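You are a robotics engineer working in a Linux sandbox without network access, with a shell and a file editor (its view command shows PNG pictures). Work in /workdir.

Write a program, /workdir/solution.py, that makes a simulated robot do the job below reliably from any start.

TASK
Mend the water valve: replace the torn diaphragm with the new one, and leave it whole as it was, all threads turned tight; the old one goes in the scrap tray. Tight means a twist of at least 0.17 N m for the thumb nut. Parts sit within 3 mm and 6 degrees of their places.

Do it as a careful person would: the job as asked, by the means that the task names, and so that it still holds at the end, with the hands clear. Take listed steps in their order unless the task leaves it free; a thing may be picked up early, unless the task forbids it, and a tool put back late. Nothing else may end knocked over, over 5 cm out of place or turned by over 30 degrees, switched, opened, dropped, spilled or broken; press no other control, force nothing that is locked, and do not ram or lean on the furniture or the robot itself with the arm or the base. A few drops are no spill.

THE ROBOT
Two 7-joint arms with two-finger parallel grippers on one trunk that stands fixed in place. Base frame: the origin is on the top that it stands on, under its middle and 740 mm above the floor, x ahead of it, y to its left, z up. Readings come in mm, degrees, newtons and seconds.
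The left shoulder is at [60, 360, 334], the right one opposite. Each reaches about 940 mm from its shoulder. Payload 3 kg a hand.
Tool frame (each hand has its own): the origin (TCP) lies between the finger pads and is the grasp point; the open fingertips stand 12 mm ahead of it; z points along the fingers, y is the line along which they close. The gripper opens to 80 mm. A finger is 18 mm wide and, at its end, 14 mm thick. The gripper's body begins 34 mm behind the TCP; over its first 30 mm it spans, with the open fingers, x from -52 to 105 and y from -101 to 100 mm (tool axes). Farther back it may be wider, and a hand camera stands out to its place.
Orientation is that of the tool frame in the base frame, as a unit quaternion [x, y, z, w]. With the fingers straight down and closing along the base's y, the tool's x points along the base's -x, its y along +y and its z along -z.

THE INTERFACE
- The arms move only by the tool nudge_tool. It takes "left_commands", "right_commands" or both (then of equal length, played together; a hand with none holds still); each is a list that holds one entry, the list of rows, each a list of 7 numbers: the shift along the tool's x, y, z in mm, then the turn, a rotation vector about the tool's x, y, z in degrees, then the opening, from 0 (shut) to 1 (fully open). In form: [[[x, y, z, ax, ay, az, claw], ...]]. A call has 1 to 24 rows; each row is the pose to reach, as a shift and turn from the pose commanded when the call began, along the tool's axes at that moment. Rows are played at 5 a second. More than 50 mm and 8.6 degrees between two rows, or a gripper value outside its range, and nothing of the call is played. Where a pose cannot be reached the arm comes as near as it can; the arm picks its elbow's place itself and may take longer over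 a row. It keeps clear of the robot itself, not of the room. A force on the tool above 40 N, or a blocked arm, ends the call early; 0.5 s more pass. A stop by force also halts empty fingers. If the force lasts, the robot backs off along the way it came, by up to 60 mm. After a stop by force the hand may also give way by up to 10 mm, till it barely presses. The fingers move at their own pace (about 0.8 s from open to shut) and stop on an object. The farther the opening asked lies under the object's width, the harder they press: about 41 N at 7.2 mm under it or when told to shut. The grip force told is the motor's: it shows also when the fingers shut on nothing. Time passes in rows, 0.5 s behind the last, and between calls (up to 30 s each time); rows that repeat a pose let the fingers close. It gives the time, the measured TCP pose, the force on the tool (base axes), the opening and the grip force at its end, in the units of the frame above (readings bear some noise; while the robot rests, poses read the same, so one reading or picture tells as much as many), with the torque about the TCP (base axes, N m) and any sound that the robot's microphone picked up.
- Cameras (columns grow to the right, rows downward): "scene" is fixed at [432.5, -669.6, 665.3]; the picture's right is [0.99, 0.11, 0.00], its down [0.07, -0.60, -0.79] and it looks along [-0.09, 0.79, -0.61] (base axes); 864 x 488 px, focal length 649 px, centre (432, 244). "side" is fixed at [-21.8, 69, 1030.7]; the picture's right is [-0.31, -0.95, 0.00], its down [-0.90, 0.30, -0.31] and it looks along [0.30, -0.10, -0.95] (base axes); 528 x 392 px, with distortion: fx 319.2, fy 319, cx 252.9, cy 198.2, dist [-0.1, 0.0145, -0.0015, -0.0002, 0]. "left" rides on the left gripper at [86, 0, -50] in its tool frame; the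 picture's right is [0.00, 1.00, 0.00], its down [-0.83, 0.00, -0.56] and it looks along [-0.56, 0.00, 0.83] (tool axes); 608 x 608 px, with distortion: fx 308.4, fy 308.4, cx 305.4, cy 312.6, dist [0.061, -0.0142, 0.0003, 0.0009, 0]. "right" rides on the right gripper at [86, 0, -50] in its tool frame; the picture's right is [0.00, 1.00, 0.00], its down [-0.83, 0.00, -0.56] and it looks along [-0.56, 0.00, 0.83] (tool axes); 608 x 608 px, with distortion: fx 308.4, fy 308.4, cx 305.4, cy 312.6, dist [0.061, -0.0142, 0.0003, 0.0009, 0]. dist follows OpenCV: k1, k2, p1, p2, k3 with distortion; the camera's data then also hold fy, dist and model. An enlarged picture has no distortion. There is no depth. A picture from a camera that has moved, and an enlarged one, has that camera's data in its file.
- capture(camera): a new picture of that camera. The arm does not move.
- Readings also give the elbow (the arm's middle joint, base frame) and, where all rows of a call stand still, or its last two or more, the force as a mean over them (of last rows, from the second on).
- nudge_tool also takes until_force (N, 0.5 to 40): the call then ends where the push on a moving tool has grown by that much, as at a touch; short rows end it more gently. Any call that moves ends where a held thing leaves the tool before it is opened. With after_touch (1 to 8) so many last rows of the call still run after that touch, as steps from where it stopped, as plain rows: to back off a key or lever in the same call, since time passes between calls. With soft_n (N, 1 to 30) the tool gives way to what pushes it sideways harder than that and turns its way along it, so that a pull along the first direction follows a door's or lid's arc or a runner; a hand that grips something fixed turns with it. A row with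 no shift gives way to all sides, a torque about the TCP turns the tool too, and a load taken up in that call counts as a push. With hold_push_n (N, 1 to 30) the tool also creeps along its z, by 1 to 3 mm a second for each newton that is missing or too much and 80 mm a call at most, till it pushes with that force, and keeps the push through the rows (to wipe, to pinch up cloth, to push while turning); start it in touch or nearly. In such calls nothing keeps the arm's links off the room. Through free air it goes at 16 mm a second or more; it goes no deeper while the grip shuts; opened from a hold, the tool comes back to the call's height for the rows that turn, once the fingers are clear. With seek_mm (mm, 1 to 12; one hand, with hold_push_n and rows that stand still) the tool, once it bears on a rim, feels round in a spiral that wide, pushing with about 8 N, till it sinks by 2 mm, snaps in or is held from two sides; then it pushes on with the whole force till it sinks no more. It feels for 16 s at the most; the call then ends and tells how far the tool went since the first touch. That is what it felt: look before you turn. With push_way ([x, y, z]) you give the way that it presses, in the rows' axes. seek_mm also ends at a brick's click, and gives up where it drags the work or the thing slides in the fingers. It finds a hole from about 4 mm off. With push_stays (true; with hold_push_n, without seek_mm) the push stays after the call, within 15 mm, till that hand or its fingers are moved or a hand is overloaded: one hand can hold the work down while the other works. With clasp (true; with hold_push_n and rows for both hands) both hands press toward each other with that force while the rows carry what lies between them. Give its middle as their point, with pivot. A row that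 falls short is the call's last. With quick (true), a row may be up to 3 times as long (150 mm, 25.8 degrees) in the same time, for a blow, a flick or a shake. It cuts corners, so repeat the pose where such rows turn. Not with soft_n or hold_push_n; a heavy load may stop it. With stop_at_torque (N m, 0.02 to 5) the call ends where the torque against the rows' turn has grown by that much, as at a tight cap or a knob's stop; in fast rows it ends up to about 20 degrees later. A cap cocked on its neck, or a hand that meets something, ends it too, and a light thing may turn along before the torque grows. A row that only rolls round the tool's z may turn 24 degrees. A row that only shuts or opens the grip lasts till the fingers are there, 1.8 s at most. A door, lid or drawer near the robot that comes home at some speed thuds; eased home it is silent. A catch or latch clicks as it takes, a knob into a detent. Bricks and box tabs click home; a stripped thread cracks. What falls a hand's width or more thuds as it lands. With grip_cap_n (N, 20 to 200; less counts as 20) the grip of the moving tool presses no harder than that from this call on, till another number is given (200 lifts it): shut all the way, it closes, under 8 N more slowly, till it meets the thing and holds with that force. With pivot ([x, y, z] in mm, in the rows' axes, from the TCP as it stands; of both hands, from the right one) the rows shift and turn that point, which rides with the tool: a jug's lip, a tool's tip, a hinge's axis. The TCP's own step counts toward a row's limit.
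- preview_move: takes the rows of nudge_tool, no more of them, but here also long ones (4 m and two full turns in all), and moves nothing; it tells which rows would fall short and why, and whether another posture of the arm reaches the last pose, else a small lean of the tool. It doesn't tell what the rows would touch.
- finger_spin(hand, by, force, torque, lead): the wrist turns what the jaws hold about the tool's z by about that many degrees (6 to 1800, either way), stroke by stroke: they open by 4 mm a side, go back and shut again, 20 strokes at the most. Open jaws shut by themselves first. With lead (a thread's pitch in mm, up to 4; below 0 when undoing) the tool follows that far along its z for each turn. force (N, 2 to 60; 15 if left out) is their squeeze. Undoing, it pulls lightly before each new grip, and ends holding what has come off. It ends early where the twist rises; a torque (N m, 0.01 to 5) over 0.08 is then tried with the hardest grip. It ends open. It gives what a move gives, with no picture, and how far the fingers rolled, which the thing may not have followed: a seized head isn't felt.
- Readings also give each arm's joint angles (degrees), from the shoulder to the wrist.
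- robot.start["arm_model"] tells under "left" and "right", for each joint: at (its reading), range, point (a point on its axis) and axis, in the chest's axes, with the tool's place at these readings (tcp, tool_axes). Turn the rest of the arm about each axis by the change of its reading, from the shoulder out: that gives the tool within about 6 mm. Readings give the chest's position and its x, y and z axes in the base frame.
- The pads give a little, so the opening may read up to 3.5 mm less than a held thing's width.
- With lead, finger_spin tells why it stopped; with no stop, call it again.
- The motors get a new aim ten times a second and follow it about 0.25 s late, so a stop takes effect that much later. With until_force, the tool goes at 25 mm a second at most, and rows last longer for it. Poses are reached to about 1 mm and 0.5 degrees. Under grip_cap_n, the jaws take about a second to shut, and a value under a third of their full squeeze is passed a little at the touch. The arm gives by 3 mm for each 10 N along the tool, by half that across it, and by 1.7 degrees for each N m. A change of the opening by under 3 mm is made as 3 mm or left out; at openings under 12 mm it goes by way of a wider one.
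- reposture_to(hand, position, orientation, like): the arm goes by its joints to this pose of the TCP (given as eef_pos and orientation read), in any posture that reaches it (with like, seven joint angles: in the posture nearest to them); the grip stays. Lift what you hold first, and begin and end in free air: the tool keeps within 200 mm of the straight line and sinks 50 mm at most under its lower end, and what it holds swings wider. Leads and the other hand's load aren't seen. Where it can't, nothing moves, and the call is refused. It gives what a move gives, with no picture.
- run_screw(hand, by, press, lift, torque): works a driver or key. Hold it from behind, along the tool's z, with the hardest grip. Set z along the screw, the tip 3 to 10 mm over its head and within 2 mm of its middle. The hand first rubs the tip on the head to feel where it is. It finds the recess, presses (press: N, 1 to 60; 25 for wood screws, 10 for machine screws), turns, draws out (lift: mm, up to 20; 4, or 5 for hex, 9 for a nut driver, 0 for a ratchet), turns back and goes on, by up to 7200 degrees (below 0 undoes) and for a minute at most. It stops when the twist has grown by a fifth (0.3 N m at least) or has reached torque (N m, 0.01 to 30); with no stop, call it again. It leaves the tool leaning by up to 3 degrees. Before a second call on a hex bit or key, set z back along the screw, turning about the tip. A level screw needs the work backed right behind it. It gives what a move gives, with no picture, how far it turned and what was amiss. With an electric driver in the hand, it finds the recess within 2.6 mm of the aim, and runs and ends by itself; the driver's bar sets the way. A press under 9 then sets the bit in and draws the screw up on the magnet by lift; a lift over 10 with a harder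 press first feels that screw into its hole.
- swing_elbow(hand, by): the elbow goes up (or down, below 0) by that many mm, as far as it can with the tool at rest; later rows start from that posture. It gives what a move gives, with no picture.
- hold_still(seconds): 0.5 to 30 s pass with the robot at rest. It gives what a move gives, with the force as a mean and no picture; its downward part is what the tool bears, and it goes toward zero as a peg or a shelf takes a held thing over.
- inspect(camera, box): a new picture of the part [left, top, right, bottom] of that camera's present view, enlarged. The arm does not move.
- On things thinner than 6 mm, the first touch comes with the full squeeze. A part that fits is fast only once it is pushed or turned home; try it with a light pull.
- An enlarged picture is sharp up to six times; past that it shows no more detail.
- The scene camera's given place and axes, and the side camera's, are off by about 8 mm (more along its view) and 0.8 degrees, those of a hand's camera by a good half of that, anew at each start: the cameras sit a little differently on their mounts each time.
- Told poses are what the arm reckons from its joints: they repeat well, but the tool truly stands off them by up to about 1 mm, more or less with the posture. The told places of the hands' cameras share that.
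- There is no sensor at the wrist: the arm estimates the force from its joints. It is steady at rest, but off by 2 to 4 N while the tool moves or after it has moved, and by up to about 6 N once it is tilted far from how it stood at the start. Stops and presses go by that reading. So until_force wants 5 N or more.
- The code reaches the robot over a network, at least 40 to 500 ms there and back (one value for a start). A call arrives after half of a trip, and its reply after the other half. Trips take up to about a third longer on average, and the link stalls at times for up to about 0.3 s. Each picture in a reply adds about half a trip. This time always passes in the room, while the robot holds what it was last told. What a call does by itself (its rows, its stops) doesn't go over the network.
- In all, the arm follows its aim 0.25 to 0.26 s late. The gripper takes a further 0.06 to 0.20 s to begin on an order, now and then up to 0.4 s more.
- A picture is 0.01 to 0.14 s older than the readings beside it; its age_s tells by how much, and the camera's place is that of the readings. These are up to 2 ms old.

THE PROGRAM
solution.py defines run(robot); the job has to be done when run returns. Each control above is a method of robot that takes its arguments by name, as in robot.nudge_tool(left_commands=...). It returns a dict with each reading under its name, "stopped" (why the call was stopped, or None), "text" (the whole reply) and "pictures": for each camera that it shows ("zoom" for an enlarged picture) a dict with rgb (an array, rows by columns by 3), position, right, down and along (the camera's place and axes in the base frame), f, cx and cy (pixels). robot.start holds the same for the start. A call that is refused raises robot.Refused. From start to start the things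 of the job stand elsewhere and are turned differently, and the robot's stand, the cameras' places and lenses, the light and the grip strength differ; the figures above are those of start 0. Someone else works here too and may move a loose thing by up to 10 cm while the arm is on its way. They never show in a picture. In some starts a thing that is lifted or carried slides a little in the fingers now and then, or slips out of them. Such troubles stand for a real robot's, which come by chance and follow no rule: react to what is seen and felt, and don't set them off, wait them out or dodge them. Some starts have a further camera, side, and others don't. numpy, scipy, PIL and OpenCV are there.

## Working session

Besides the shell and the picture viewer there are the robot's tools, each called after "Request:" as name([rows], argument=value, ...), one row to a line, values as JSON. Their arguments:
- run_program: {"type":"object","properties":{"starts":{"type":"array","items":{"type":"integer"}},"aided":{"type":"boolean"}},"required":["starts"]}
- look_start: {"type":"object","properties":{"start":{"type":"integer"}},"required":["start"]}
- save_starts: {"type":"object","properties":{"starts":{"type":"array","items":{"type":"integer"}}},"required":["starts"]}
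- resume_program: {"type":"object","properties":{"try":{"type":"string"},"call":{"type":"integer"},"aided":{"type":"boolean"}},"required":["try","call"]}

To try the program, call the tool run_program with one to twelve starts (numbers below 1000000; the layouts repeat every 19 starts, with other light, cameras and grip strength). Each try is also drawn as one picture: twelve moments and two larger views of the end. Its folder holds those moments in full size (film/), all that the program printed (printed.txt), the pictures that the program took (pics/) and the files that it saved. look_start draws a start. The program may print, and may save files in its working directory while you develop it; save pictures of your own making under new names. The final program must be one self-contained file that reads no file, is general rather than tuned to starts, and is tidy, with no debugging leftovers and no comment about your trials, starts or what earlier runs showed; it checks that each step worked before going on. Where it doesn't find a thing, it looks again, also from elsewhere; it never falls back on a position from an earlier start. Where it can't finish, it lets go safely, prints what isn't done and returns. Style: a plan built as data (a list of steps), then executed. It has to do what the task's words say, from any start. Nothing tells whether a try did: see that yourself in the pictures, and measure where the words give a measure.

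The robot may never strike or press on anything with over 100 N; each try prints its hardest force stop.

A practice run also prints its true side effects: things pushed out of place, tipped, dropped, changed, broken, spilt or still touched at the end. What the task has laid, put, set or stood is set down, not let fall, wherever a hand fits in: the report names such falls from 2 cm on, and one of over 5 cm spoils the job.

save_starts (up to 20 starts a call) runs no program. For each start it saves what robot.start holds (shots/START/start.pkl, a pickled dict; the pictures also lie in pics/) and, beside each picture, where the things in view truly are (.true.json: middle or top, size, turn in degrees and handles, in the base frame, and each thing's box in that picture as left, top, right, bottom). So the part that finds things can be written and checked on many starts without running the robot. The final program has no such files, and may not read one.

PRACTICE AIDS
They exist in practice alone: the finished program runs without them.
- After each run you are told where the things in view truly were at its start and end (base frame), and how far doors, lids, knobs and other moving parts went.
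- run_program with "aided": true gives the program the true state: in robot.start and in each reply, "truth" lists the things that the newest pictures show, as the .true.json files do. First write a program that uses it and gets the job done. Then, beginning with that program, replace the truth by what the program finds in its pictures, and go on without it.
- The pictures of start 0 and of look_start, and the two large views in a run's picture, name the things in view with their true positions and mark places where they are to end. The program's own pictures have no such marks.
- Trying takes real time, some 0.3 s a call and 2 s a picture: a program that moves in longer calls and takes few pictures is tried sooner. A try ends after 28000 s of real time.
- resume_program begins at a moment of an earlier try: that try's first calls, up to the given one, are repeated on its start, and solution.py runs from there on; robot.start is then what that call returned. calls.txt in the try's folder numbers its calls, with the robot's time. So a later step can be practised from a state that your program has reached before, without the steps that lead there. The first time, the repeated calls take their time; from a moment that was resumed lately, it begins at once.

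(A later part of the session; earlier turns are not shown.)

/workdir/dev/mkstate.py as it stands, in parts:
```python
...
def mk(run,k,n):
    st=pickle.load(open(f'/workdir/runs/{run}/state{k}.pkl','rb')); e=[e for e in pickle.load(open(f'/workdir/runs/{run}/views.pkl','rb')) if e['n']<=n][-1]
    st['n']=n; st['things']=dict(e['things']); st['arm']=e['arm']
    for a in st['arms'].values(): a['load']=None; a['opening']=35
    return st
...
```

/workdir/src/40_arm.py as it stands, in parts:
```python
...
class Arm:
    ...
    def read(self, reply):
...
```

```bash
cd /workdir && grep -v "^$" runs/033_start233/printed.txt | sed -E 's/(left|right) joints allow.*\]//; s/ n[0-9]+ \[[^]]*\]//' | cut -c1-220 | grep -v repos | sed -n 18,200p
```

```text
  see#160 valve body*: [229.64  50.74  46.14] [-1.05  0.1  -0.13] moved [ 0.05  1.34 -0.29] sup 0.81 view 1.00 merit 0.81 (0.5s)
   #163 t398.0 nudge r  -> [279.1, 0.7, 345.4] yaw 103.6 lean 0.2 w 34.9 g 0.1 F [0.3, 1.7, -0.8] Tz -0.1 q [39, -24, 18, 140, 8, 63, -51]  
   #169 t414.4 nudge l  -> [280.0, -0.5, 345.1] yaw -103.4 lean 0.3 w 34.9 g 0.1 F [0.2, 0.3, -1.3] Tz -0.05 q [59, -22, 0, 140, 0, 63, -45]  
   #175 t437.5 nudge r  -> [183.3, 109.5, 78.1] yaw 135.0 lean 30.0 w 34.9 g 0.0 F [-0.6, -1.2, -0.8] Tz 0.1 q [72, 25, 10, 125, -35, 55, -27]  
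   #176 t438.9 nudge r {'grip_cap_n': 200} -> [183.3, 109.5, 78.0] yaw 135.0 lean 30.0 w 0.0 g 34.1 F [-0.6, -1.3, -1.0] Tz 0.11 q [72, 25, 10, 125, -35, 55, -27]  
   #177 t444.5 nudge r {'until_force': 6} -> [197.9, 94.7, 42.4] yaw 135.0 lean 30.0 w 0.0 g 33.8 F [-1.1, 1.1, -1.3] Tz -0.1 q [72, 28, 8, 127, -38, 50, -25] stopped in row 23 (right hand): the force on the tool change 
   #178 t448.8 nudge r {'hold_push_n': 7} -> [188.6, 102.8, 30.4] yaw 135.1 lean 30.0 w 0.0 g 33.6 F [-3.6, 2.5, -0.3] Tz -0.12 q [72, 31, 8, 125, -38, 50, -23]  
   #179 t450.2 nudge r  -> [175.5, 116.3, 65.6] yaw 135.0 lean 29.9 w 0.0 g 33.7 F [-0.6, 0.3, -0.9] Tz -0.15 q [73, 27, 10, 124, -35, 55, -25]  
   #180 t451.8 nudge r {'grip_cap_n': 200} -> [175.6, 116.4, 65.3] yaw 135.0 lean 30.0 w 40.0 g 0.0 F [-0.6, 0.3, -1.0] Tz -0.17 q [73, 28, 10, 124, -35, 55, -25]  
  see#181 second nut: [195.03  74.42  20.73] [-80.26  32.85 -35.15] moved [ 2.7  -6.01  6.64] sup 0.63 view 0.67 merit 0.63 (0.2s)
   #184 t459.9 nudge r  -> [192.6, 106.1, 82.8] yaw 119.8 lean 19.8 w 40.0 g 0.0 F [-0.5, 0.3, 0.6] Tz -0.06 q [66, 22, 12, 128, -24, 48, -24]  
   #185 t461.4 nudge r {'grip_cap_n': 200} -> [192.6, 106.3, 82.8] yaw 119.7 lean 20.0 w 0.0 g 34.2 F [-0.5, 0.3, 0.6] Tz -0.06 q [66, 22, 12, 128, -24, 48, -24]  
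   #186 t467.1 nudge r {'until_force': 6} -> [200.6, 92.6, 42.0] yaw 120.0 lean 20.0 w 0.0 g 33.7 F [-1.9, 1.4, 0.8] Tz 0.0 q [66, 26, 10, 130, -28, 42, -21]  
   #187 t468.5 nudge r  -> [193.2, 103.9, 78.9] yaw 120.0 lean 20.0 w 0.0 g 34.2 F [-2.3, 0.8, -1.6] Tz -0.13 q [65, 22, 12, 129, -25, 47, -23]  
   #188 t470.1 nudge r {'grip_cap_n': 200} -> [193.3, 103.9, 78.7] yaw 120.0 lean 20.0 w 40.0 g 0.0 F [-2.3, 0.9, -1.5] Tz -0.16 q [66, 22, 12, 129, -25, 47, -23]  
  see#189 second nut: [195.04  75.43  14.92] [-79.98  31.94 -34.61] moved [ 0.01  1.02 -5.82] sup 0.82 view 0.27 merit 0.66 (0.2s)
   #192 t480.6 nudge r  -> [187.5, 115.4, 74.3] yaw 120.3 lean 29.9 w 40.0 g 0.0 F [-1.2, -1.5, -1.9] Tz -0.08 q [70, 28, 11, 120, -28, 60, -20]  
   #193 t482.2 nudge r {'grip_cap_n': 200} -> [187.6, 115.4, 74.3] yaw 120.3 lean 29.9 w 0.0 g 34.3 F [-1.2, -1.4, -1.9] Tz -0.08 q [70, 28, 11, 120, -28, 60, -20]  
   #194 t488.0 nudge r {'until_force': 6} -> [197.6, 97.6, 39.5] yaw 119.8 lean 30.0 w 0.0 g 33.8 F [0.7, 0.1, -0.8] Tz -0.25 q [69, 31, 10, 122, -30, 55, -18] stopped in row 24 (right hand): the force on the tool change
   #195 t492.3 nudge r {'hold_push_n': 7} -> [189.8, 112.5, 34.1] yaw 119.8 lean 29.8 w 0.0 g 33.8 F [-3.1, 2.8, 7.5] Tz -0.08 q [70, 33, 10, 119, -30, 56, -17]  
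   #196 t493.8 nudge r  -> [179.9, 126.8, 65.2] yaw 119.8 lean 29.9 w 0.0 g 34.3 F [-2.5, 0.8, -1.8] Tz -0.04 q [70, 31, 12, 117, -28, 60, -18]  
   #197 t495.6 nudge r {'grip_cap_n': 200} -> [180.4, 126.7, 65.1] yaw 119.8 lean 29.9 w 40.0 g 0.1 F [-2.5, 0.8, -1.9] Tz -0.07 q [70, 31, 12, 117, -28, 60, -18]  
  see#198 second nut: [195.57  75.78  17.6 ] [-79.13  32.68 -35.6 ] moved [ 3.99 -5.65  2.68] sup 0.32 view 0.70 merit 0.32 (0.2s)
   #201 t503.2 nudge r  -> [201.3, 92.5, 200.0] yaw 17.6 lean 0.4 w 40.0 g 0.0 F [-0.8, 2.2, -0.5] Tz -0.09 q [66, -1, 7, 141, 0, 40, 55]  
   #202 t504.4 nudge r  -> [200.9, 91.4, 199.5] yaw 17.6 lean 0.3 w 40.0 g 0.1 F [-1.0, 1.2, -0.7] Tz -0.03 q [66, -1, 7, 142, 0, 39, 55]  
   #205 t510.0 nudge r  -> [201.5, 92.1, 200.0] yaw 117.9 lean 0.3 w 40.0 g 0.1 F [-0.1, 1.2, -0.5] Tz -0.09 q [64, -1, 8, 141, 1, 40, -46]  
   #208 t515.7 nudge r  -> [200.5, 90.8, 200.5] yaw -142.4 lean 0.1 w 40.0 g 0.1 F [-2.1, 2.8, -1.8] Tz -0.01 q [63, -1, 9, 142, 0, 39, -145]  
  see#209 second nut: [208.06  88.94  -0.  ] [0. 0. 0.] moved [ 6.95 -2.65 -0.  ] sup 0.25 view 0.50 merit 0.25 (0.5s)
  see#209 second nut: [222.62 107.57  58.06] [ 0.94  2.17 -0.15] moved [-7.16  4.61  0.57] sup 0.08 view 0.99 merit 0.08 (0.2s)
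SCAN second nut|[203, 206, 209]|[201.0, 92.0, 20.0]|130| -> [198.  92.  19.] tilt 91 merit 0.60 truth None (23s)
   #212 t528.8 nudge r  -> [198.5, 92.1, 140.1] yaw -142.1 lean 0.1 w 40.0 g 0.0 F [1.5, -0.4, -0.8] Tz -0.04 q [69, 7, 4, 143, -1, 30, -144]  
   #215 t534.6 nudge r  -> [198.0, 92.6, 139.8] yaw 118.2 lean 0.0 w 40.0 g 0.0 F [-0.4, 0.8, -0.5] Tz -0.07 q [74, 7, -1, 143, 0, 30, -45]  
   #218 t540.5 nudge r  -> [196.7, 92.2, 139.6] yaw 18.1 lean 0.3 w 40.0 g 0.1 F [0.5, 0.2, -1.1] Tz -0.03 q [85, 7, -11, 143, 3, 30, 53]  
  see#219 second nut: [207.03  89.5   -0.02] [0.01 0.   0.  ] moved [ 9.29 -2.68 -0.02] sup 0.17 view 0.46 merit 0.17 (0.7s)
  see#219 second nut: [228.54 105.09  63.58] [-2.71 -1.48 -0.11] moved [-1.24  2.14  6.09] sup 0.12 view 0.48 merit 0.12 (0.3s)
SCAN second nut|[213, 216, 219]|[198.0, 92.0, 19.0]|25| -> [197.  92.  18.] tilt 91 merit 0.58 truth None (26s)
  see#220 valve body*: [229.6   50.55  46.23] [-1.06  0.12 -0.15] moved [-0.04 -0.19  0.09] sup 0.84 view 0.99 merit 0.84 (0.5s)
set aside second nut: the second nut had to be drawn into the open
   #223 t559.5 nudge r  -> [280.1, -0.4, 345.4] yaw 103.2 lean 0.3 w 40.0 g 0.0 F [-0.8, 0.8, -0.5] Tz -0.02 q [82, -24, -22, 140, -10, 63, -37]  
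   #229 t576.3 nudge l  -> [280.6, 0.7, 345.0] yaw -103.8 lean 0.3 w 34.9 g 0.1 F [1.5, -0.3, 0.3] Tz -0.01 q [58, -22, 0, 140, 0, 62, -46]  
   #235 t594.9 nudge r  -> [187.2, 92.7, 83.4] yaw 134.8 lean 9.8 w 40.0 g 0.0 F [0.2, 0.5, -0.3] Tz 0.15 q [66, 17, 9, 139, -22, 31, -40]  
   #236 t596.4 nudge r {'grip_cap_n': 200} -> [187.3, 92.6, 83.5] yaw 134.8 lean 9.8 w 0.0 g 33.9 F [0.3, 0.5, -0.4] Tz 0.16 q [66, 17, 9, 139, -22, 31, -41]  
   #237 t601.9 nudge r {'until_force': 6} -> [193.1, 87.0, 43.1] yaw 134.9 lean 9.9 w 0.0 g 34.3 F [-0.1, 1.2, -1.1] Tz -0.01 q [68, 23, 5, 138, -25, 26, -39] stopped in row 23 (right hand): the force on the tool change 
   #238 t606.1 nudge r {'hold_push_n': 7} -> [183.8, 99.2, 41.4] yaw 134.9 lean 10.0 w 0.0 g 34.5 F [1.7, -0.1, 10.0] Tz 0.07 q [70, 24, 5, 136, -25, 27, -37]  
   #239 t607.6 nudge r  -> [177.7, 102.1, 75.9] yaw 134.8 lean 9.9 w 0.0 g 34.1 F [0.8, 0.6, -1.0] Tz -0.17 q [68, 19, 8, 137, -22, 31, -40]  
   #240 t609.1 nudge r {'grip_cap_n': 200} -> [177.2, 102.4, 75.9] yaw 134.9 lean 9.9 w 40.0 g 0.0 F [1.0, 0.4, -0.8] Tz -0.2 q [68, 19, 8, 137, -22, 32, -40]  
  see#241 second nut: [184.52  86.28  19.1 ] [-82.06  42.08 -41.24] moved [ 3.91 -3.12  0.39] sup 0.81 view 0.59 merit 0.81 (0.2s)
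   #244 t614.9 nudge r  -> [188.0, 93.8, 83.9] yaw 120.2 lean 10.0 w 40.0 g 0.1 F [-1.0, 1.3, 0.5] Tz 0.03 q [68, 17, 7, 137, -16, 34, -31]  
   #245 t616.4 nudge r {'grip_cap_n': 200} -> [187.9, 93.8, 83.9] yaw 120.3 lean 10.0 w 0.0 g 34.2 F [-1.0, 1.4, 0.5] Tz 0.01 q [68, 17, 7, 137, -16, 34, -31]  
   #246 t622.4 nudge r {'until_force': 6} -> [191.7, 87.6, 43.6] yaw 119.8 lean 9.7 w 0.0 g 34.0 F [-1.0, 1.4, 0.3] Tz 0.09 q [68, 23, 6, 137, -20, 28, -28] stopped in row 24 (right hand): the force on the tool change 
   #247 t626.6 nudge r {'hold_push_n': 7} -> [183.7, 101.4, 42.5] yaw 119.7 lean 9.7 w 0.0 g 34.4 F [-2.4, -1.1, 7.5] Tz 0.06 q [69, 24, 6, 135, -20, 29, -27]  
   #248 t628.1 nudge r  -> [180.2, 106.8, 78.9] yaw 119.8 lean 9.6 w 0.0 g 34.1 F [0.3, 1.7, -0.3] Tz -0.21 q [68, 19, 8, 135, -17, 34, -29]  
   #249 t629.5 nudge r {'grip_cap_n': 200} -> [180.2, 106.8, 78.6] yaw 119.8 lean 9.8 w 40.0 g 0.0 F [0.2, 1.7, -0.2] Tz -0.2 q [68, 19, 8, 135, -17, 34, -29]  
  see#250 second nut: [179.26  95.55  19.12] [-83.82  42.91 -40.66] moved [-1.32  2.45  0.02] sup 0.67 view 1.00 merit 0.67 (0.3s)
set aside second nut: the second nut had to be drawn into the open
   #253 t637.4 nudge r  -> [279.7, 0.6, 346.3] yaw 103.6 lean 0.1 w 40.0 g 0.1 F [-0.1, -0.6, -1.8] Tz -0.16 q [60, -22, -1, 140, 0, 62, -45]  
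   #259 t653.5 nudge l  -> [280.0, 0.3, 345.4] yaw -103.5 lean 0.3 w 34.9 g 0.1 F [0.8, -0.9, -0.4] Tz 0.09 q [59, -22, 0, 140, 0, 62, -45]  
   #265 t667.6 nudge r  -> [280.5, -1.3, 345.0] yaw 103.5 lean 0.3 w 40.0 g 0.1 F [-1.7, 2.0, -1.9] Tz 0.03 q [58, -22, 0, 140, 0, 63, -45]  
Stopped: there is no room to grip the second nut. Not done: set aside second nut.
== STEP 9 free fingers call 269 t 679.8 wall 326
== STEP 10 withdraw call 269 t 679.8 wall 326
   #271 t681.7 nudge l  -> [280.0, -0.1, 345.8] yaw -103.2 lean 0.4 w 34.9 g 0.1 F [0.9, 0.3, 0.5] Tz 0.0 q [59, -23, 0, 140, 0, 62, -44]  
END call 273 t 687.7 wall 331
```

View /workdir/runs/033_start233/film.png

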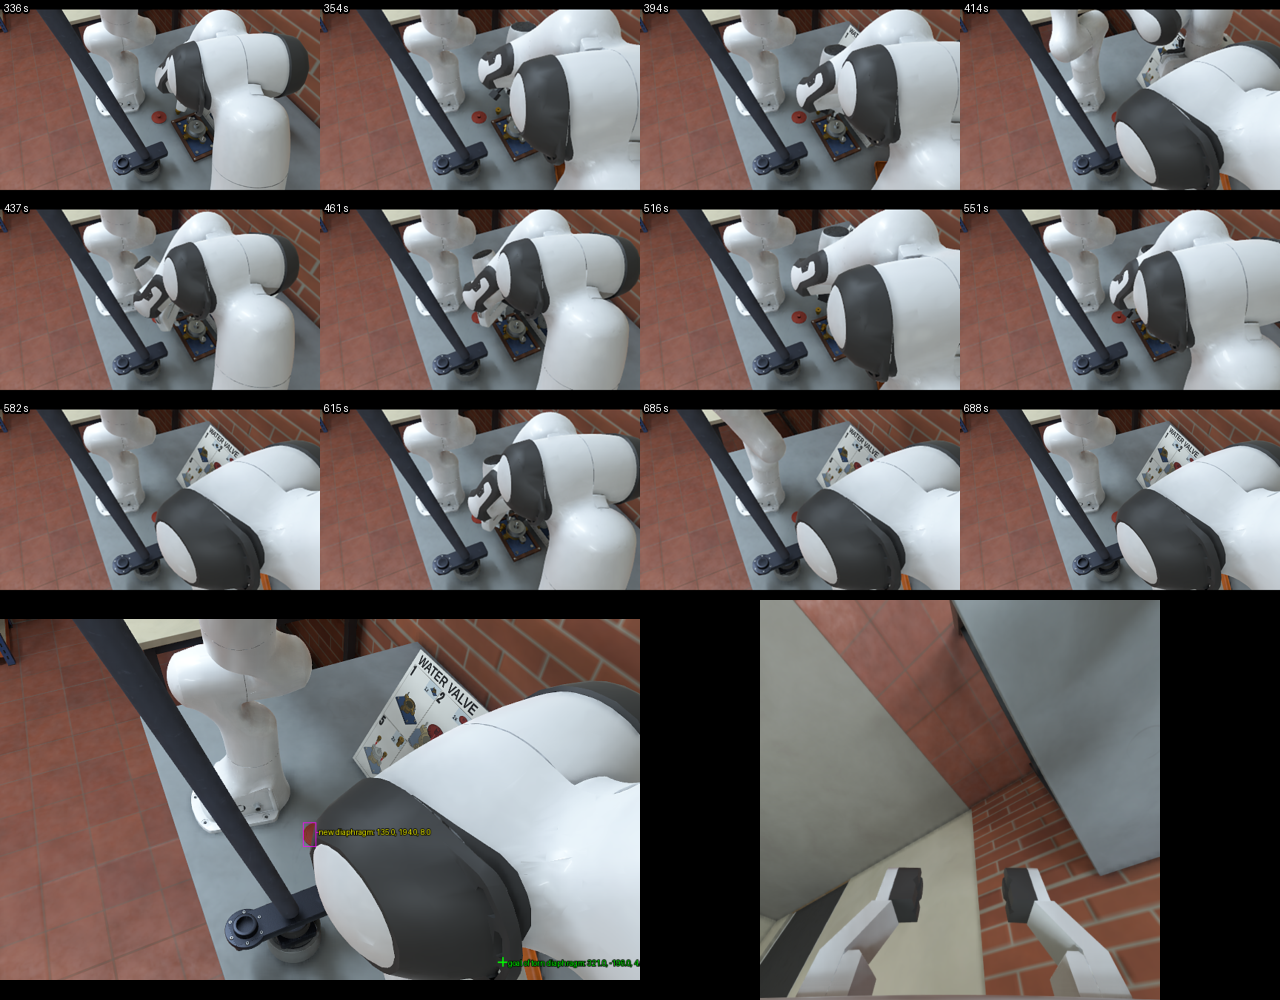

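```bash
cd /workdir && cat dev/mkstate.py; cat dev/build.py | head -60
```

```text
exec(open('/workdir/dev/lib.py').read())
def mk(run,k,n):
    st=pickle.load(open(f'/workdir/runs/{run}/state{k}.pkl','rb')); e=[e for e in pickle.load(open(f'/workdir/runs/{run}/views.pkl','rb')) if e['n']<=n][-1]
    st['n']=n; st['things']=dict(e['things']); st['arm']=e['arm']
    for a in st['arms'].values(): a['load']=None; a['opening']=35
    return st
if __name__=='__main__':
    st=mk('029_start233',6,256); p,_,_=st['things']['first nut']; st['things']['first nut']=(p,False,False); pickle.dump(st,open('/workdir/dev/s233a.pkl','wb'))
    st=mk('029_start233',6,92); st['n']=139; st['step']=8
    st['things']['first nut']=(pose((219,180,0)),True,False); p,_,_=st['things']['second nut']; st['things']['second nut']=(p,False,False)
    print(st['arm'],[ps(v[0]) for k,v in st['things'].items() if k=='valve body']); pickle.dump(st,open('/workdir/dev/s233b.pkl','wb'))
import sys,glob,base64,pickle
src=''.join(open(f).read() for f in sorted(glob.glob('/workdir/src/*.py')))
a=dict(x.split('=') for x in sys.argv[1:] if '=' in x)
if 'clean' not in sys.argv:
    res=None
    if 'state' in a:
        raw=open(a['state'],'rb').read(); res=base64.b64encode(raw).decode(); print('resume at call',pickle.loads(raw)['n'])
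    src+=f'\nRESUME={res!r}\nSTOP={a.get("stop",0)}\n'+(open(a['extra']).read() if 'extra' in a else '')+open('/workdir/dev/harness.py').read()
open('/workdir/solution.py','w').write(src); compile(src,'s','exec'); print(src.count('\n'),'lines')
```

```bash
cd /workdir && python - <<'E'
__name__='x'
exec(open('/workdir/dev/mkstate.py').read())
st=mk('033_start233',8,250); print(st['step'],st['arm']); st['arms']['right']['opening']=40
pickle.dump(st,open('/workdir/dev/s233c.pkl','wb'))
E
python dev/build.py state=dev/s233c.pkl stop=9
```

```text
8 right
resume at call 250
1889 lines
```

Request:
resume_program(try="033_start233", call=250)

```text
start 233: the program ran to its end; ended at 729 s after 39 calls; force stops 0; side effects: none; picture: runs/034_start233/film.png
truly, at the start (base frame, mm): new diaphragm middle [135.0, 194.0, 8.0], turned -103.0 degrees; push plate middle [230.0, 49.0, 70.0], turned -90.0 degrees; valve cover middle [230.0, 49.0, 65.0], turned -90.0 degrees; thumb nut middle [230.0, 101.0, 67.0], turned -90.0 degrees; thumb nut middle [230.0, -3.0, 66.0], turned -90.0 degrees; cal scrap top [321.0, -196.0, 4.0], turned -117.0 degrees; leaflet middle [406.0, 162.0, 133.0], turned -89.0 degrees; scrap tray middle [321.0, -196.0, 11.0], turned -117.0 degrees
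truly, at the end (base frame, mm): new diaphragm middle [135.0, 194.0, 8.0], turned -103.0 degrees; push plate middle [230.0, 51.0, 70.0], turned -90.0 degrees; valve cover middle [230.0, 51.0, 65.0], turned -90.0 degrees; thumb nut middle [471.0, -190.0, 14.0], turned 86.0 degrees; thumb nut middle [219.0, 180.0, 14.0], turned -143.0 degrees; cal scrap top [321.0, -196.0, 4.0], turned -117.0 degrees; scrap tray middle [321.0, -196.0, 11.0], turned -117.0 degrees; water valve body middle [230.0, 50.0, 35.0], turned -90.0 degrees; leaflet middle [406.0, 162.0, 133.0], turned -89.0 degrees
```

```bash
cd /workdir && python dev/build.py && rm -rf dev/src_035 && cp -r src dev/src_035
```

```text
1889 lines
```

Request:
run_program(starts=[237,238,239,240,241,242,243,244,245,246,247,248])

```text
start 237: the program ran to its end; ended at 1318 s after 634 calls; force stops 0; side effects: none; picture: runs/035_start237/film.png
truly, at the start (base frame, mm): new diaphragm middle [114.0, 102.0, 8.0], turned 137.0 degrees; push plate middle [280.0, -1.0, 70.0], turned -90.0 degrees; valve cover middle [280.0, -1.0, 65.0], turned -90.0 degrees; thumb nut middle [280.0, 51.0, 67.0], turned -90.0 degrees; thumb nut middle [280.0, -53.0, 66.0], turned -90.0 degrees; cal scrap top [180.0, -189.0, 4.0], turned -112.0 degrees; leaflet middle [541.0, 8.0, 133.0], turned -77.0 degrees; water valve body middle [280.0, 0.0, 35.0], turned -90.0 degrees
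truly, at the end (base frame, mm): new diaphragm middle [280.0, -1.0, 50.0], turned -44.0 degrees; push plate middle [280.0, 0.0, 70.0], turned -95.0 degrees; valve cover middle [280.0, 0.0, 65.0], turned -90.0 degrees; thumb nut middle [280.0, 51.0, 67.0], turned -105.0 degrees; thumb nut middle [280.0, -53.0, 66.0], turned -111.0 degrees; torn diaphragm middle [181.0, -189.0, 12.0], turned -101.0 degrees; cal scrap top [180.0, -189.0, 4.0], turned -112.0 degrees

start 238: the program ran to its end; ended at 1068 s after 532 calls; force stops 0; side effects: none; picture: runs/035_start238/film.png
truly, at the start (base frame, mm): new diaphragm middle [70.0, 139.0, 8.0], turned 53.0 degrees; push plate middle [280.0, -1.0, 70.0], turned -90.0 degrees; valve cover middle [280.0, -1.0, 65.0], turned -90.0 degrees; thumb nut middle [280.0, 51.0, 67.0], turned -90.0 degrees; thumb nut middle [280.0, -53.0, 66.0], turned -90.0 degrees; cal scrap top [243.0, -272.0, 4.0], turned -105.0 degrees; leaflet middle [543.0, 30.0, 133.0], turned -107.0 degrees; water valve body middle [280.0, 0.0, 35.0], turned -90.0 degrees
truly, at the end (base frame, mm): new diaphragm middle [281.0, -1.0, 50.0], turned -140.0 degrees; push plate middle [281.0, -2.0, 70.0], turned -90.0 degrees; valve cover middle [280.0, -1.0, 65.0], turned -91.0 degrees; thumb nut middle [280.0, 51.0, 67.0], turned -117.0 degrees; thumb nut middle [280.0, -53.0, 66.0], turned 79.0 degrees; torn diaphragm middle [243.0, -273.0, 12.0], turned -90.0 degrees; cal scrap top [243.0, -273.0, 4.0], turned -105.0 degrees

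start 239: the program ran to its end; ended at 1171 s after 518 calls; force stops 0; side effects: none; picture: runs/035_start239/film.png
truly, at the start (base frame, mm): new diaphragm middle [85.0, 126.0, 8.0], turned 40.0 degrees; push plate middle [230.0, 49.0, 70.0], turned -90.0 degrees; valve cover middle [230.0, 49.0, 65.0], turned -90.0 degrees; thumb nut middle [230.0, 101.0, 67.0], turned -90.0 degrees; thumb nut middle [230.0, -3.0, 66.0], turned -90.0 degrees; cal scrap top [257.0, -247.0, 4.0], turned -61.0 degrees; leaflet middle [558.0, 6.0, 133.0], turned -82.0 degrees
truly, at the end (base frame, mm): new diaphragm middle [230.0, 49.0, 50.0], turned -156.0 degrees; push plate middle [230.0, 49.0, 70.0], turned -90.0 degrees; valve cover middle [230.0, 50.0, 65.0], turned -90.0 degrees; thumb nut middle [230.0, 101.0, 67.0], turned 135.0 degrees; thumb nut middle [230.0, -3.0, 66.0], turned 65.0 degrees; torn diaphragm middle [258.0, -248.0, 12.0], turned -90.0 degrees; cal scrap top [257.0, -248.0, 4.0], turned -61.0 degrees

start 240: the program ran to its end; ended at 964 s after 558 calls; force stops 0; side effects: none; picture: runs/035_start240/film.png
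truly, at the start (base frame, mm): new diaphragm middle [304.0, 180.0, 8.0], turned 120.0 degrees; push plate middle [280.0, -51.0, 70.0], turned -90.0 degrees; valve cover middle [280.0, -51.0, 65.0], turned -90.0 degrees; thumb nut middle [280.0, 1.0, 67.0], turned -90.0 degrees; thumb nut middle [280.0, -103.0, 66.0], turned -90.0 degrees; cal scrap top [213.0, -289.0, 4.0], turned -104.0 degrees; leaflet middle [516.0, -167.0, 133.0], turned -109.0 degrees; water valve body middle [280.0, -50.0, 35.0], turned -90.0 degrees; scrap tray middle [213.0, -289.0, 11.0], turned -104.0 degrees
truly, at the end (base frame, mm): new diaphragm middle [279.0, -49.0, 50.0], turned 120.0 degrees; push plate middle [280.0, -48.0, 69.0], turned -91.0 degrees; valve cover middle [280.0, -48.0, 65.0], turned -90.0 degrees; thumb nut middle [280.0, 3.0, 66.0], turned 171.0 degrees; thumb nut middle [280.0, -101.0, 67.0], turned 94.0 degrees; torn diaphragm middle [215.0, -284.0, 12.0], turned -93.0 degrees; cal scrap top [213.0, -289.0, 4.0], turned -104.0 degrees

start 241: the program ran to its end; ended at 958 s after 515 calls; force stops 0; side effects: none; picture: runs/035_start241/film.png
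truly, at the start (base frame, mm): new diaphragm middle [136.0, -42.0, 8.0], turned -135.0 degrees; push plate middle [280.0, -51.0, 70.0], turned -90.0 degrees; valve cover middle [280.0, -51.0, 65.0], turned -90.0 degrees; thumb nut middle [280.0, 1.0, 67.0], turned -90.0 degrees; thumb nut middle [280.0, -103.0, 66.0], turned -90.0 degrees; cal scrap top [324.0, -292.0, 4.0], turned -62.0 degrees; leaflet middle [540.0, 50.0, 133.0], turned -94.0 degrees; scrap tray middle [324.0, -292.0, 11.0], turned -62.0 degrees; water valve body middle [280.0, -50.0, 35.0], turned -90.0 degrees
truly, at the end (base frame, mm): new diaphragm middle [280.0, -51.0, 50.0], turned 30.0 degrees; push plate middle [280.0, -51.0, 70.0], turned -90.0 degrees; valve cover middle [280.0, -50.0, 65.0], turned -90.0 degrees; thumb nut middle [280.0, 1.0, 67.0], turned 167.0 degrees; thumb nut middle [280.0, -103.0, 66.0], turned 100.0 degrees; torn diaphragm middle [325.0, -292.0, 12.0], turned -92.0 degrees; cal scrap top [324.0, -292.0, 4.0], turned -62.0 degrees

start 242: the program ran to its end; ended at 1043 s after 548 calls; force stops 0; side effects: none; picture: runs/035_start242/film.png
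truly, at the start (base frame, mm): new diaphragm middle [282.0, 280.0, 8.0], turned -30.0 degrees; push plate middle [280.0, -1.0, 70.0], turned -90.0 degrees; valve cover middle [280.0, -1.0, 65.0], turned -90.0 degrees; thumb nut middle [280.0, 51.0, 67.0], turned -90.0 degrees; thumb nut middle [280.0, -53.0, 66.0], turned -90.0 degrees; cal scrap top [262.0, -253.0, 4.0], turned -67.0 degrees; leaflet middle [551.0, -55.0, 133.0], turned -102.0 degrees; scrap tray middle [262.0, -253.0, 11.0], turned -67.0 degrees; water valve body middle [280.0, 0.0, 35.0], turned -90.0 degrees
truly, at the end (base frame, mm): new diaphragm middle [281.0, -1.0, 50.0], turned -29.0 degrees; push plate middle [280.0, -1.0, 70.0], turned -90.0 degrees; valve cover middle [280.0, -1.0, 65.0], turned -90.0 degrees; thumb nut middle [280.0, 51.0, 67.0], turned -115.0 degrees; thumb nut middle [280.0, -53.0, 66.0], turned 74.0 degrees; torn diaphragm middle [263.0, -254.0, 12.0], turned -83.0 degrees; cal scrap top [263.0, -254.0, 4.0], turned -67.0 degrees

start 243: the program ran to its end; ended at 1060 s after 582 calls; force stops 0; side effects: none; picture: runs/035_start243/film.png
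truly, at the start (base frame, mm): new diaphragm middle [359.0, 115.0, 8.0], turned 126.0 degrees; push plate middle [280.0, -51.0, 70.0], turned -90.0 degrees; valve cover middle [280.0, -51.0, 65.0], turned -90.0 degrees; thumb nut middle [280.0, 1.0, 67.0], turned -90.0 degrees; thumb nut middle [280.0, -103.0, 66.0], turned -90.0 degrees; cal scrap top [331.0, -261.0, 4.0], turned -77.0 degrees; leaflet middle [554.0, -113.0, 133.0], turned -85.0 degrees; scrap tray middle [331.0, -261.0, 11.0], turned -77.0 degrees
truly, at the end (base frame, mm): new diaphragm middle [280.0, -51.0, 50.0], turned -55.0 degrees; push plate middle [281.0, -52.0, 70.0], turned -102.0 degrees; valve cover middle [281.0, -52.0, 65.0], turned -90.0 degrees; thumb nut middle [280.0, 1.0, 67.0], turned 166.0 degrees; thumb nut middle [280.0, -103.0, 66.0], turned -125.0 degrees; torn diaphragm middle [331.0, -261.0, 12.0], turned -93.0 degrees; cal scrap top [332.0, -261.0, 4.0], turned -77.0 degrees

start 244: the program ran to its end; ended at 1102 s after 586 calls; force stops 0; side effects: none; picture: runs/035_start244/film.png
truly, at the start (base frame, mm): new diaphragm middle [271.0, 179.0, 8.0], turned -108.0 degrees; push plate middle [280.0, -1.0, 70.0], turned -90.0 degrees; valve cover middle [280.0, -1.0, 65.0], turned -90.0 degrees; thumb nut middle [280.0, 51.0, 67.0], turned -90.0 degrees; thumb nut middle [280.0, -53.0, 66.0], turned -90.0 degrees; cal scrap top [378.0, -268.0, 4.0], turned -106.0 degrees; leaflet middle [590.0, 104.0, 133.0], turned -97.0 degrees; scrap tray middle [378.0, -268.0, 11.0], turned -106.0 degrees
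truly, at the end (base frame, mm): new diaphragm middle [280.0, -1.0, 50.0], turned -108.0 degrees; push plate middle [280.0, -2.0, 70.0], turned 35.0 degrees; valve cover middle [280.0, -2.0, 65.0], turned -90.0 degrees; thumb nut middle [280.0, 50.0, 67.0], turned -117.0 degrees; thumb nut middle [280.0, -54.0, 66.0], turned 79.0 degrees; torn diaphragm middle [379.0, -268.0, 12.0], turned -91.0 degrees; cal scrap top [378.0, -269.0, 4.0], turned -106.0 degrees

start 245: the program ran to its end; ended at 1030 s after 547 calls; force stops 0; side effects: none; picture: runs/035_start245/film.png
truly, at the start (base frame, mm): new diaphragm middle [103.0, -23.0, 8.0], turned 102.0 degrees; valve cover middle [280.0, -51.0, 65.0], turned -90.0 degrees; thumb nut middle [280.0, 1.0, 67.0], turned -90.0 degrees; thumb nut middle [280.0, -103.0, 66.0], turned -90.0 degrees; cal scrap top [376.0, -255.0, 4.0], turned -74.0 degrees; leaflet middle [466.0, 61.0, 133.0], turned -86.0 degrees; scrap tray middle [376.0, -255.0, 11.0], turned -74.0 degrees; water valve body middle [280.0, -50.0, 35.0], turned -90.0 degrees
truly, at the end (base frame, mm): new diaphragm middle [280.0, -49.0, 50.0], turned -123.0 degrees; push plate middle [280.0, -48.0, 70.0], turned -90.0 degrees; valve cover middle [281.0, -48.0, 65.0], turned -90.0 degrees; thumb nut middle [280.0, 3.0, 66.0], turned 169.0 degrees; thumb nut middle [280.0, -101.0, 67.0], turned 103.0 degrees; torn diaphragm middle [377.0, -256.0, 12.0], turned -88.0 degrees; cal scrap top [376.0, -256.0, 4.0], turned -74.0 degrees

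start 246: the program ran to its end; ended at 1114 s after 669 calls; force stops 0; side effects: none; picture: runs/035_start246/film.png
truly, at the start (base frame, mm): new diaphragm middle [241.0, 277.0, 8.0], turned 133.0 degrees; push plate middle [280.0, -1.0, 70.0], turned -90.0 degrees; valve cover middle [280.0, -1.0, 65.0], turned -90.0 degrees; thumb nut middle [280.0, 51.0, 67.0], turned -90.0 degrees; thumb nut middle [280.0, -53.0, 66.0], turned -90.0 degrees; cal scrap top [235.0, -288.0, 4.0], turned -84.0 degrees; leaflet middle [483.0, -76.0, 133.0], turned -99.0 degrees
truly, at the end (base frame, mm): new diaphragm middle [280.0, -1.0, 50.0], turned 132.0 degrees; push plate middle [281.0, -2.0, 70.0], turned -90.0 degrees; valve cover middle [280.0, -2.0, 65.0], turned -90.0 degrees; thumb nut middle [280.0, 51.0, 67.0], turned 132.0 degrees; thumb nut middle [280.0, -53.0, 66.0], turned 77.0 degrees; torn diaphragm middle [238.0, -284.0, 12.0], turned -78.0 degrees; cal scrap top [235.0, -288.0, 4.0], turned -84.0 degrees

start 247: the program ran to its end; ended at 1135 s after 586 calls; force stops 0; side effects: none; picture: runs/035_start247/film.png
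truly, at the start (base frame, mm): new diaphragm middle [151.0, 239.0, 8.0], turned 88.0 degrees; valve cover middle [230.0, 49.0, 65.0], turned -90.0 degrees; thumb nut middle [230.0, 101.0, 67.0], turned -90.0 degrees; thumb nut middle [230.0, -3.0, 66.0], turned -90.0 degrees; cal scrap top [247.0, -142.0, 4.0], turned -85.0 degrees; leaflet middle [501.0, 68.0, 133.0], turned -79.0 degrees
truly, at the end (base frame, mm): new diaphragm middle [229.0, 50.0, 50.0], turned 117.0 degrees; push plate middle [230.0, 49.0, 70.0], turned -90.0 degrees; valve cover middle [230.0, 50.0, 65.0], turned -90.0 degrees; thumb nut middle [230.0, 101.0, 67.0], turned -114.0 degrees; thumb nut middle [230.0, -3.0, 66.0], turned -116.0 degrees; torn diaphragm middle [248.0, -142.0, 12.0], turned -84.0 degrees; cal scrap top [247.0, -142.0, 4.0], turned -85.0 degrees

start 248: the program ran to its end; ended at 1092 s after 524 calls; force stops 0; side effects: none; picture: runs/035_start248/film.png
truly, at the start (base frame, mm): new diaphragm middle [113.0, 212.0, 8.0], turned -49.0 degrees; push plate middle [280.0, 99.0, 70.0], turned -90.0 degrees; valve cover middle [280.0, 99.0, 65.0], turned -90.0 degrees; thumb nut middle [280.0, 151.0, 67.0], turned -90.0 degrees; thumb nut middle [280.0, 47.0, 66.0], turned -90.0 degrees; cal scrap top [220.0, -168.0, 4.0], turned -115.0 degrees; leaflet middle [589.0, 102.0, 133.0], turned -73.0 degrees; water valve body middle [280.0, 100.0, 35.0], turned -90.0 degrees
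truly, at the end (base frame, mm): new diaphragm middle [279.0, 99.0, 50.0], turned 24.0 degrees; push plate middle [279.0, 99.0, 70.0], turned -91.0 degrees; valve cover middle [279.0, 99.0, 65.0], turned -90.0 degrees; thumb nut middle [280.0, 151.0, 67.0], turned -122.0 degrees; thumb nut middle [280.0, 47.0, 66.0], turned 127.0 degrees; torn diaphragm middle [221.0, -169.0, 12.0], turned -85.0 degrees; cal scrap top [220.0, -168.0, 4.0], turned -115.0 degrees
```

```bash
cd /workdir; grep -c "The valve is mended" runs/035_*/printed.txt; grep "leant\|hardest press" runs/035_*/printed.txt | cut -c1-250; dev/ev 035 '*' 170 | head -80
```

```text
runs/035_start237/printed.txt:1
runs/035_start238/printed.txt:1
runs/035_start239/printed.txt:1
runs/035_start240/printed.txt:1
runs/035_start241/printed.txt:1
runs/035_start242/printed.txt:1
runs/035_start243/printed.txt:1
runs/035_start244/printed.txt:1
runs/035_start245/printed.txt:1
runs/035_start246/printed.txt:1
runs/035_start247/printed.txt:1
runs/035_start248/printed.txt:1
--- 035_start237
fit first nut: the first nut is not where it was
SCAN first nut|[327, 330, 333]|[279, -132, 20]|130| -> [ 316 -192 11] tilt 90 merit 0.82 truth None (26s)
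fit first nut: the first nut slipped out of the fingers
SCAN first nut|[356, 359, 362]|[307, -183, 20]|130| -> [ 291 -166 13] tilt 180 merit 0.74 truth None (24s)
fit first nut: the first nut does not stand upright yet
SCAN first nut|[405, 408, 411]|[413, 360, 20]|130| -> [415 365 14] tilt 0 merit 0.90 truth None (13s)
The valve is mended.
END call 634 t 1318.1 wall 1715
--- 035_start238
The valve is mended.
END call 532 t 1067.8 wall 1476
--- 035_start239
The valve is mended.
END call 518 t 1170.9 wall 1515
--- 035_start240
The valve is mended.
END call 558 t 963.9 wall 1386
--- 035_start241
The valve is mended.
END call 515 t 957.7 wall 1329
--- 035_start242
The valve is mended.
END call 548 t 1042.9 wall 1409
--- 035_start243
fit new diaphragm: the new diaphragm is not where it was
SCAN new diaphragm|[228, 231, 234]|[360, 114, 20]|130| -> [396 162 8] tilt 0 merit 0.87 truth None (25s)
fit first nut: the first nut slipped out of the fingers
SCAN first nut|[355, 358, 361]|[376, -121, 20]|130| -> [ 376 -120 14] tilt 0 merit 0.88 truth None (12s)
The valve is mended.
END call 582 t 1059.7 wall 1470
--- 035_start244
fit push plate: the push plate slipped out of the fingers
SCAN push plate|[282, 285, 288]|[329, 88, 20]|130| -> [346 119 29] tilt 19 merit 0.85 truth None (25s)
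The valve is mended.
END call 586 t 1102.1 wall 1458
--- 035_start245
set aside cover: the cover slipped out of the fingers
SCAN cover|[170, 173, 176]|[160, -144, 20]|130| -> [ 160 -145 18] tilt 0 merit 0.84 truth None (13s)
The valve is mended.
END call 547 t 1030.2 wall 1413
--- 035_start246
fit cover: the cover slipped out of the fingers
SCAN cover|[404, 407, 410]|[365, 168, 20]|130| -> [366 169 18] tilt 0 merit 0.84 truth None (14s)
The valve is mended.
END call 669 t 1114.3 wall 1552
--- 035_start247
fit second nut: the second nut is not where it was
SCAN second nut|[439, 442, 445]|[282, 180, 20]|130| -> [355 170 11] tilt 76 merit 0.78 truth None (23s)
The valve is mended.
END call 586 t 1135 wall 1569
--- 035_start248
The valve is mended.
END call 524 t 1091.7 wall 1521
```

```bash
cd /workdir && python dev/build.py clean && awk 'length>120' solution.py | wc -l; python -m pyflakes solution.py 2>&1 | head; python - <<'E'
import ast,re,collections
s=open('/workdir/solution.py').read(); t=ast.parse(s)
names=[n.name for n in ast.walk(t) if isinstance(n,(ast.FunctionDef,ast.ClassDef))]
names+=[x.id for n in t.body if isinstance(n,ast.Assign) for y in n.targets for x in ast.walk(y) if isinstance(x,ast.Name)]
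for n in set(names):
    if len(re.findall(r'\b'+n+r'\b',s))<2 and not n.startswith('__'): print('unused',n)
E
grep -n "open(\|pickle\|truth\|start [0-9]\|trial\|debug\|TODO\|print(" solution.py; cat src/00_head.py src/10_geometry.py
```

```text
1813 lines
0
python3.13: No module named pyflakes
1789:            print(f"{describe(step)}: {setback}")
1801:            print(f"{describe(step)}: {failure}")
1810:            print(f"Stopped: {failure}. Not done: {'; '.join(map(describe, PLAN[index:]))}.")
1813:    print("The valve is mended.")
"""Mend the water valve: swap the torn diaphragm for the new one and close the valve again.

Every thing is modelled by a few cylinders and blocks. The same models serve to find the things (their
edges are fitted to the hand cameras' pictures) and to keep the hands clear of them. The job itself is
the list PLAN at the end of this file.
"""
import itertools
from dataclasses import dataclass, field
from functools import cache, cached_property

import cv2
import numpy as np
from scipy.ndimage import maximum_filter1d
from scipy.optimize import least_squares
from scipy.spatial.transform import Rotation

UP = np.array([0.0, 0.0, 1.0])


class Failure(Exception):
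    """A step cannot be finished."""


class Setback(Exception):
    """Something went amiss, and the step has to be taken up again."""


class Blocked(Setback):
    """An arm met something where the way should have been free."""


# ---------------------------------------------------------------- poses (4 x 4, mm and degrees)

def pose(position=(0, 0, 0), turn=(0, 0, 0)):
    matrix = np.eye(4)
    matrix[:3, :3] = cv2.Rodrigues(np.radians(np.asarray(turn, float)))[0]
    matrix[:3, 3] = position
    return matrix


def inverse(matrix):
    return np.linalg.inv(matrix)


def apply(matrix, points):
    return np.asarray(points, float) @ matrix[:3, :3].T + matrix[:3, 3]


def turn_of(matrix):
    return Rotation.from_matrix(matrix[:3, :3]).as_rotvec(degrees=True)


def moved(matrix, shift=(0, 0, 0), turn=(0, 0, 0)):
    """The pose shifted, and turned about its own origin, in base axes."""
    result = pose(turn=turn) @ matrix
    result[:3, 3] = matrix[:3, 3] + shift
    return result


def raised(matrix, height):
    return moved(matrix, height * UP)


def hand_down(position, yaw=0.0):
    """The tool pose with the fingers straight down; at no yaw its camera looks ahead."""
    return pose(position, (0, 0, yaw)) @ pose(turn=(0, 180, 0))


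def between(start, goal, pace):
    """Poses from just after the start up to the goal, a row's worth apart."""
    shift, turn = goal[:3, 3] - start[:3, 3], turn_of(goal @ inverse(start))
    count = int(max(length(shift) / pace, length(turn) / 8)) + 1
    return [moved(start, shift * share, turn * share) for share in np.arange(1, count + 1) / count]


def unlikeness(first, second):
    """About one for poses that are 40 mm or 40 degrees apart."""
    return length(((first - second) / (1, 1, 1, 40)).ravel())


def turn_only(matrix):
    return moved(matrix, -matrix[:3, 3])


def yaw_of(matrix):
    return np.degrees(np.arctan2(matrix[1, 0], matrix[0, 0]))


def tilt_of(matrix):
    return np.degrees(np.arccos(np.clip(matrix[2, 2], -1, 1)))


def grounded(matrix):
    """The pose set upright on the table."""
    return pose(matrix[:3, 3] * (1, 1, 0), yaw_of(matrix) * UP)


def unit(vector):
    return vector / (np.linalg.norm(vector, axis=-1, keepdims=True) + 1e-12)


def length(vector):
    return np.linalg.norm(vector, axis=-1)


def grid(*axes):
    return np.stack(np.meshgrid(*axes, indexing="ij"), -1).reshape(-1, len(axes)).astype(float)


def span(half, step):
    count = int(half / step)
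    return np.arange(-count, count + 1) * step


def steps(low, high, spacing):
    return np.linspace(low, high, int(np.ceil((high - low) / spacing)) + 1)


# ---------------------------------------------------------------- solids

def slab(origin, way, low, high):
    """Where rays enter and leave the space between two planes."""
    way = np.where(np.abs(way) < 1e-9, 1e-9, way)
    first, second = (low - origin) / way, (high - origin) / way
    return np.minimum(first, second), np.maximum(first, second)


def circle(x, y, z, radius, spacing):
    angles = np.linspace(0, 2 * np.pi, max(10, int(2 * np.pi * radius / spacing)), endpoint=False)
    cos, sin = np.cos(angles), np.sin(angles)
    return np.c_[x + radius * cos, y + radius * sin, 0 * cos + z, -sin, cos, 0 * cos]


def line(start, end, spacing):
    count = int(length(end - start) / spacing)
    shares = (np.arange(count)[:, None] + 0.5) / max(count, 1)
    return np.c_[start + shares * (end - start), np.tile(unit(end - start), (count, 1))]


@dataclass
class Cylinder:
    radius: float
    low: float
    high: float
    x: float = 0.0
    y: float = 0.0
    bore: float = -np.inf

    def distance(self, points):
        out = np.hypot(points[..., 0] - self.x, points[..., 1] - self.y)
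        across = np.maximum(out - self.radius, self.bore - out)
        along = np.maximum(self.low - points[..., 2], points[..., 2] - self.high)
        return np.hypot(np.maximum(across, 0), np.maximum(along, 0)) + np.minimum(np.maximum(across, along), 0)

    def entry(self, eye, ways, shrink):
        """For rays from the eye, the multiple of each way at which it enters (infinite for a miss)."""
        offset, flat = eye[..., :2] - (self.x, self.y), ways[..., :2] + 1e-6
        a, b = (flat ** 2).sum(-1), (flat * offset).sum(-1)
        root = np.sqrt(np.maximum(b ** 2 - a * ((offset ** 2).sum(-1) - (self.radius - shrink) ** 2), 0))
        near, far = slab(eye[..., 2], ways[..., 2], self.low + shrink, self.high - shrink)
        near, far = np.maximum(near, (-b - root) / a), np.minimum(far, (-b + root) / a)
        return np.where((near < far) & (far > 0), near, np.inf)

    def edges(self, eye, spacing):
        """Rows of point and tangent: both rims, and the flanks as seen from the eye."""
        rows = [circle(self.x, self.y, z, self.radius, spacing) for z in (self.low, self.high)]
        offset = eye[:2] - (self.x, self.y)
        if length(offset) > 1.1 * self.radius:
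            for side in (-1, 1):
                angle = np.arctan2(offset[1], offset[0]) + side * np.arccos(self.radius / length(offset))
                foot = np.array([self.x + self.radius * np.cos(angle), self.y + self.radius * np.sin(angle), 0])
                rows.append(line(foot + self.low * UP, foot + self.high * UP, spacing))
        return np.vstack(rows)

    def skin(self, spacing):
        rings = [(z, self.radius) for z in steps(self.low, self.high, spacing)]
        rings += [(z, radius) for z in (self.low, self.high) for radius in np.arange(1, self.radius - 1, spacing)]
        return np.vstack([circle(self.x, self.y, z, radius, spacing)[:, :3] for z, radius in rings])


class Block:
    def __init__(self, low, high, at=None):
        self.half = (np.array(high, float) - low) / 2
        self.at = (np.eye(4) if at is None else at) @ pose(low + self.half)
        self.into = inverse(self.at)

    def distance(self, points):
        outside = np.abs(apply(self.into, points)) - self.half
        return length(np.maximum(outside, 0)) + np.minimum(outside.max(-1), 0)

    def entry(self, eye, ways, shrink):
        near, far = slab(apply(self.into, eye), ways @ self.at[:3, :3], shrink - self.half, self.half - shrink)
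        near, far = near.max(-1), far.min(-1)
        return np.where((near < far) & (far > 0), near, np.inf)

    def edges(self, eye, spacing):
        signs = grid((-1, 1), (-1, 1), (-1, 1))
        return np.vstack([line(*apply(self.at, np.array([a, b]) * self.half), spacing)
                          for a, b in itertools.combinations(signs, 2) if (a != b).sum() == 1])

    def skin(self, spacing):
        points = grid(*(steps(-half, half, spacing) for half in self.half))
        return apply(self.at, points[np.isclose(np.abs(points), self.half).any(1)])


@dataclass(eq=False)
class Thing:
    """A shape in its own frame, and where that frame is believed to be."""
    name: str
    solids: list                                 # these show edges
    fillers: list = field(default_factory=list)  # these only take up room
    rims: list = field(default_factory=list)     # further circles: x, y, z, radius
    tint: str = "any"
    plain: bool = False                          # only its silhouette, filled with its tint, is looked for
    yaws: tuple = (0,)                           # the turns to try when looking for it
    pose: np.ndarray = None
    sure: bool = False                           # it has been seen at that pose

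    @cached_property
    def skin(self):
        return np.vstack([solid.skin(6) for solid in self.solids + self.fillers])

    @cached_property
    def middle(self):
        return (self.skin.min(0) + self.skin.max(0)) / 2

    @cached_property
    def radius(self):
        return length(self.skin - self.middle).max()

    @property
    def centre(self):
        return apply(self.pose, self.middle)

    @property
    def standing(self):
        return tilt_of(self.pose) < 4 and self.pose[2, 3] < 2.5

    @property
    def members(self):
        return {self: pose()}

    def distance(self, points):
        local = apply(inverse(self.pose), points)
        return np.min([solid.distance(local) for solid in self.solids + self.fillers], axis=0)

    def entry(self, at, eye, ways, shrink=0.0):
        into = inverse(at)
        eye, ways = apply(into, eye), ways @ into[:3, :3].T
        return np.min([solid.entry(eye, ways, shrink) for solid in self.solids + self.fillers], axis=0)

    def top(self, points, margin):
        """Height of the thing, grown by the margin, at the points' x and y."""
        sky, heights = 1000.0, np.full(len(points), -np.inf)
        near = length(points[:, :2] - self.centre[:2]) < self.radius + 2 * margin
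        if near.any():
            eyes = points[near] * (1, 1, 0) + sky * UP
            heights[near] = sky - self.entry(self.pose, eyes, -UP, -margin)
        return heights

    def outline(self, at, eye, spacing):
        """Points and tangents (base frame) of the edges that the eye would see with the thing at a pose."""
        local_eye = apply(inverse(at), eye)
        rows = np.vstack([solid.edges(local_eye, spacing) for solid in self.solids]
                         + [circle(*rim, spacing) for rim in self.rims])
        points = apply(at, rows[:, :3])
        shown = self.entry(at, eye, points - eye, 0.12) >= (np.inf if self.plain else 1)
        return points[shown], rows[shown, 3:] @ at[:3, :3].T


class Group:
    """Things that are fitted to a picture as one rigid whole, in the frame of the first."""
    tint, plain = "any", False

    def __init__(self, things):
        first = things[0]
        self.name, self.pose, self.middle, self.radius = first.name, first.pose, first.middle, first.radius
        self.members = {thing: inverse(first.pose) @ thing.pose for thing in things}

    def outline(self, at, eye, spacing):
        outlines = [thing.outline(at @ offset, eye, spacing) for thing, offset in self.members.items()]
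        points, tangents = (np.vstack(rows) for rows in zip(*outlines))
        shown = np.all([thing.entry(at @ offset, eye, points - eye, 0.3) >= 1
                        for thing, offset in self.members.items()], axis=0)
        return points[shown], tangents[shown]


def clearance(points, things):
    """How far each of the points is from the table and from the things."""
    return np.min([points[..., 2]] + [thing.distance(points) for thing in things], axis=0)


def headroom(points, things, margin):
    """How far the points could sink before they came within the margin of a thing."""
    return min(((points[:, 2] - thing.top(points, margin)).min() for thing in things), default=np.inf)


def leeway(points, things, margin):
    """Below zero if any of the points lies within the margin of a thing."""
    near = [thing for thing in things if length(points - thing.centre).min() < thing.radius + margin]
    return min((thing.distance(points).min() - margin for thing in near), default=np.inf)
```

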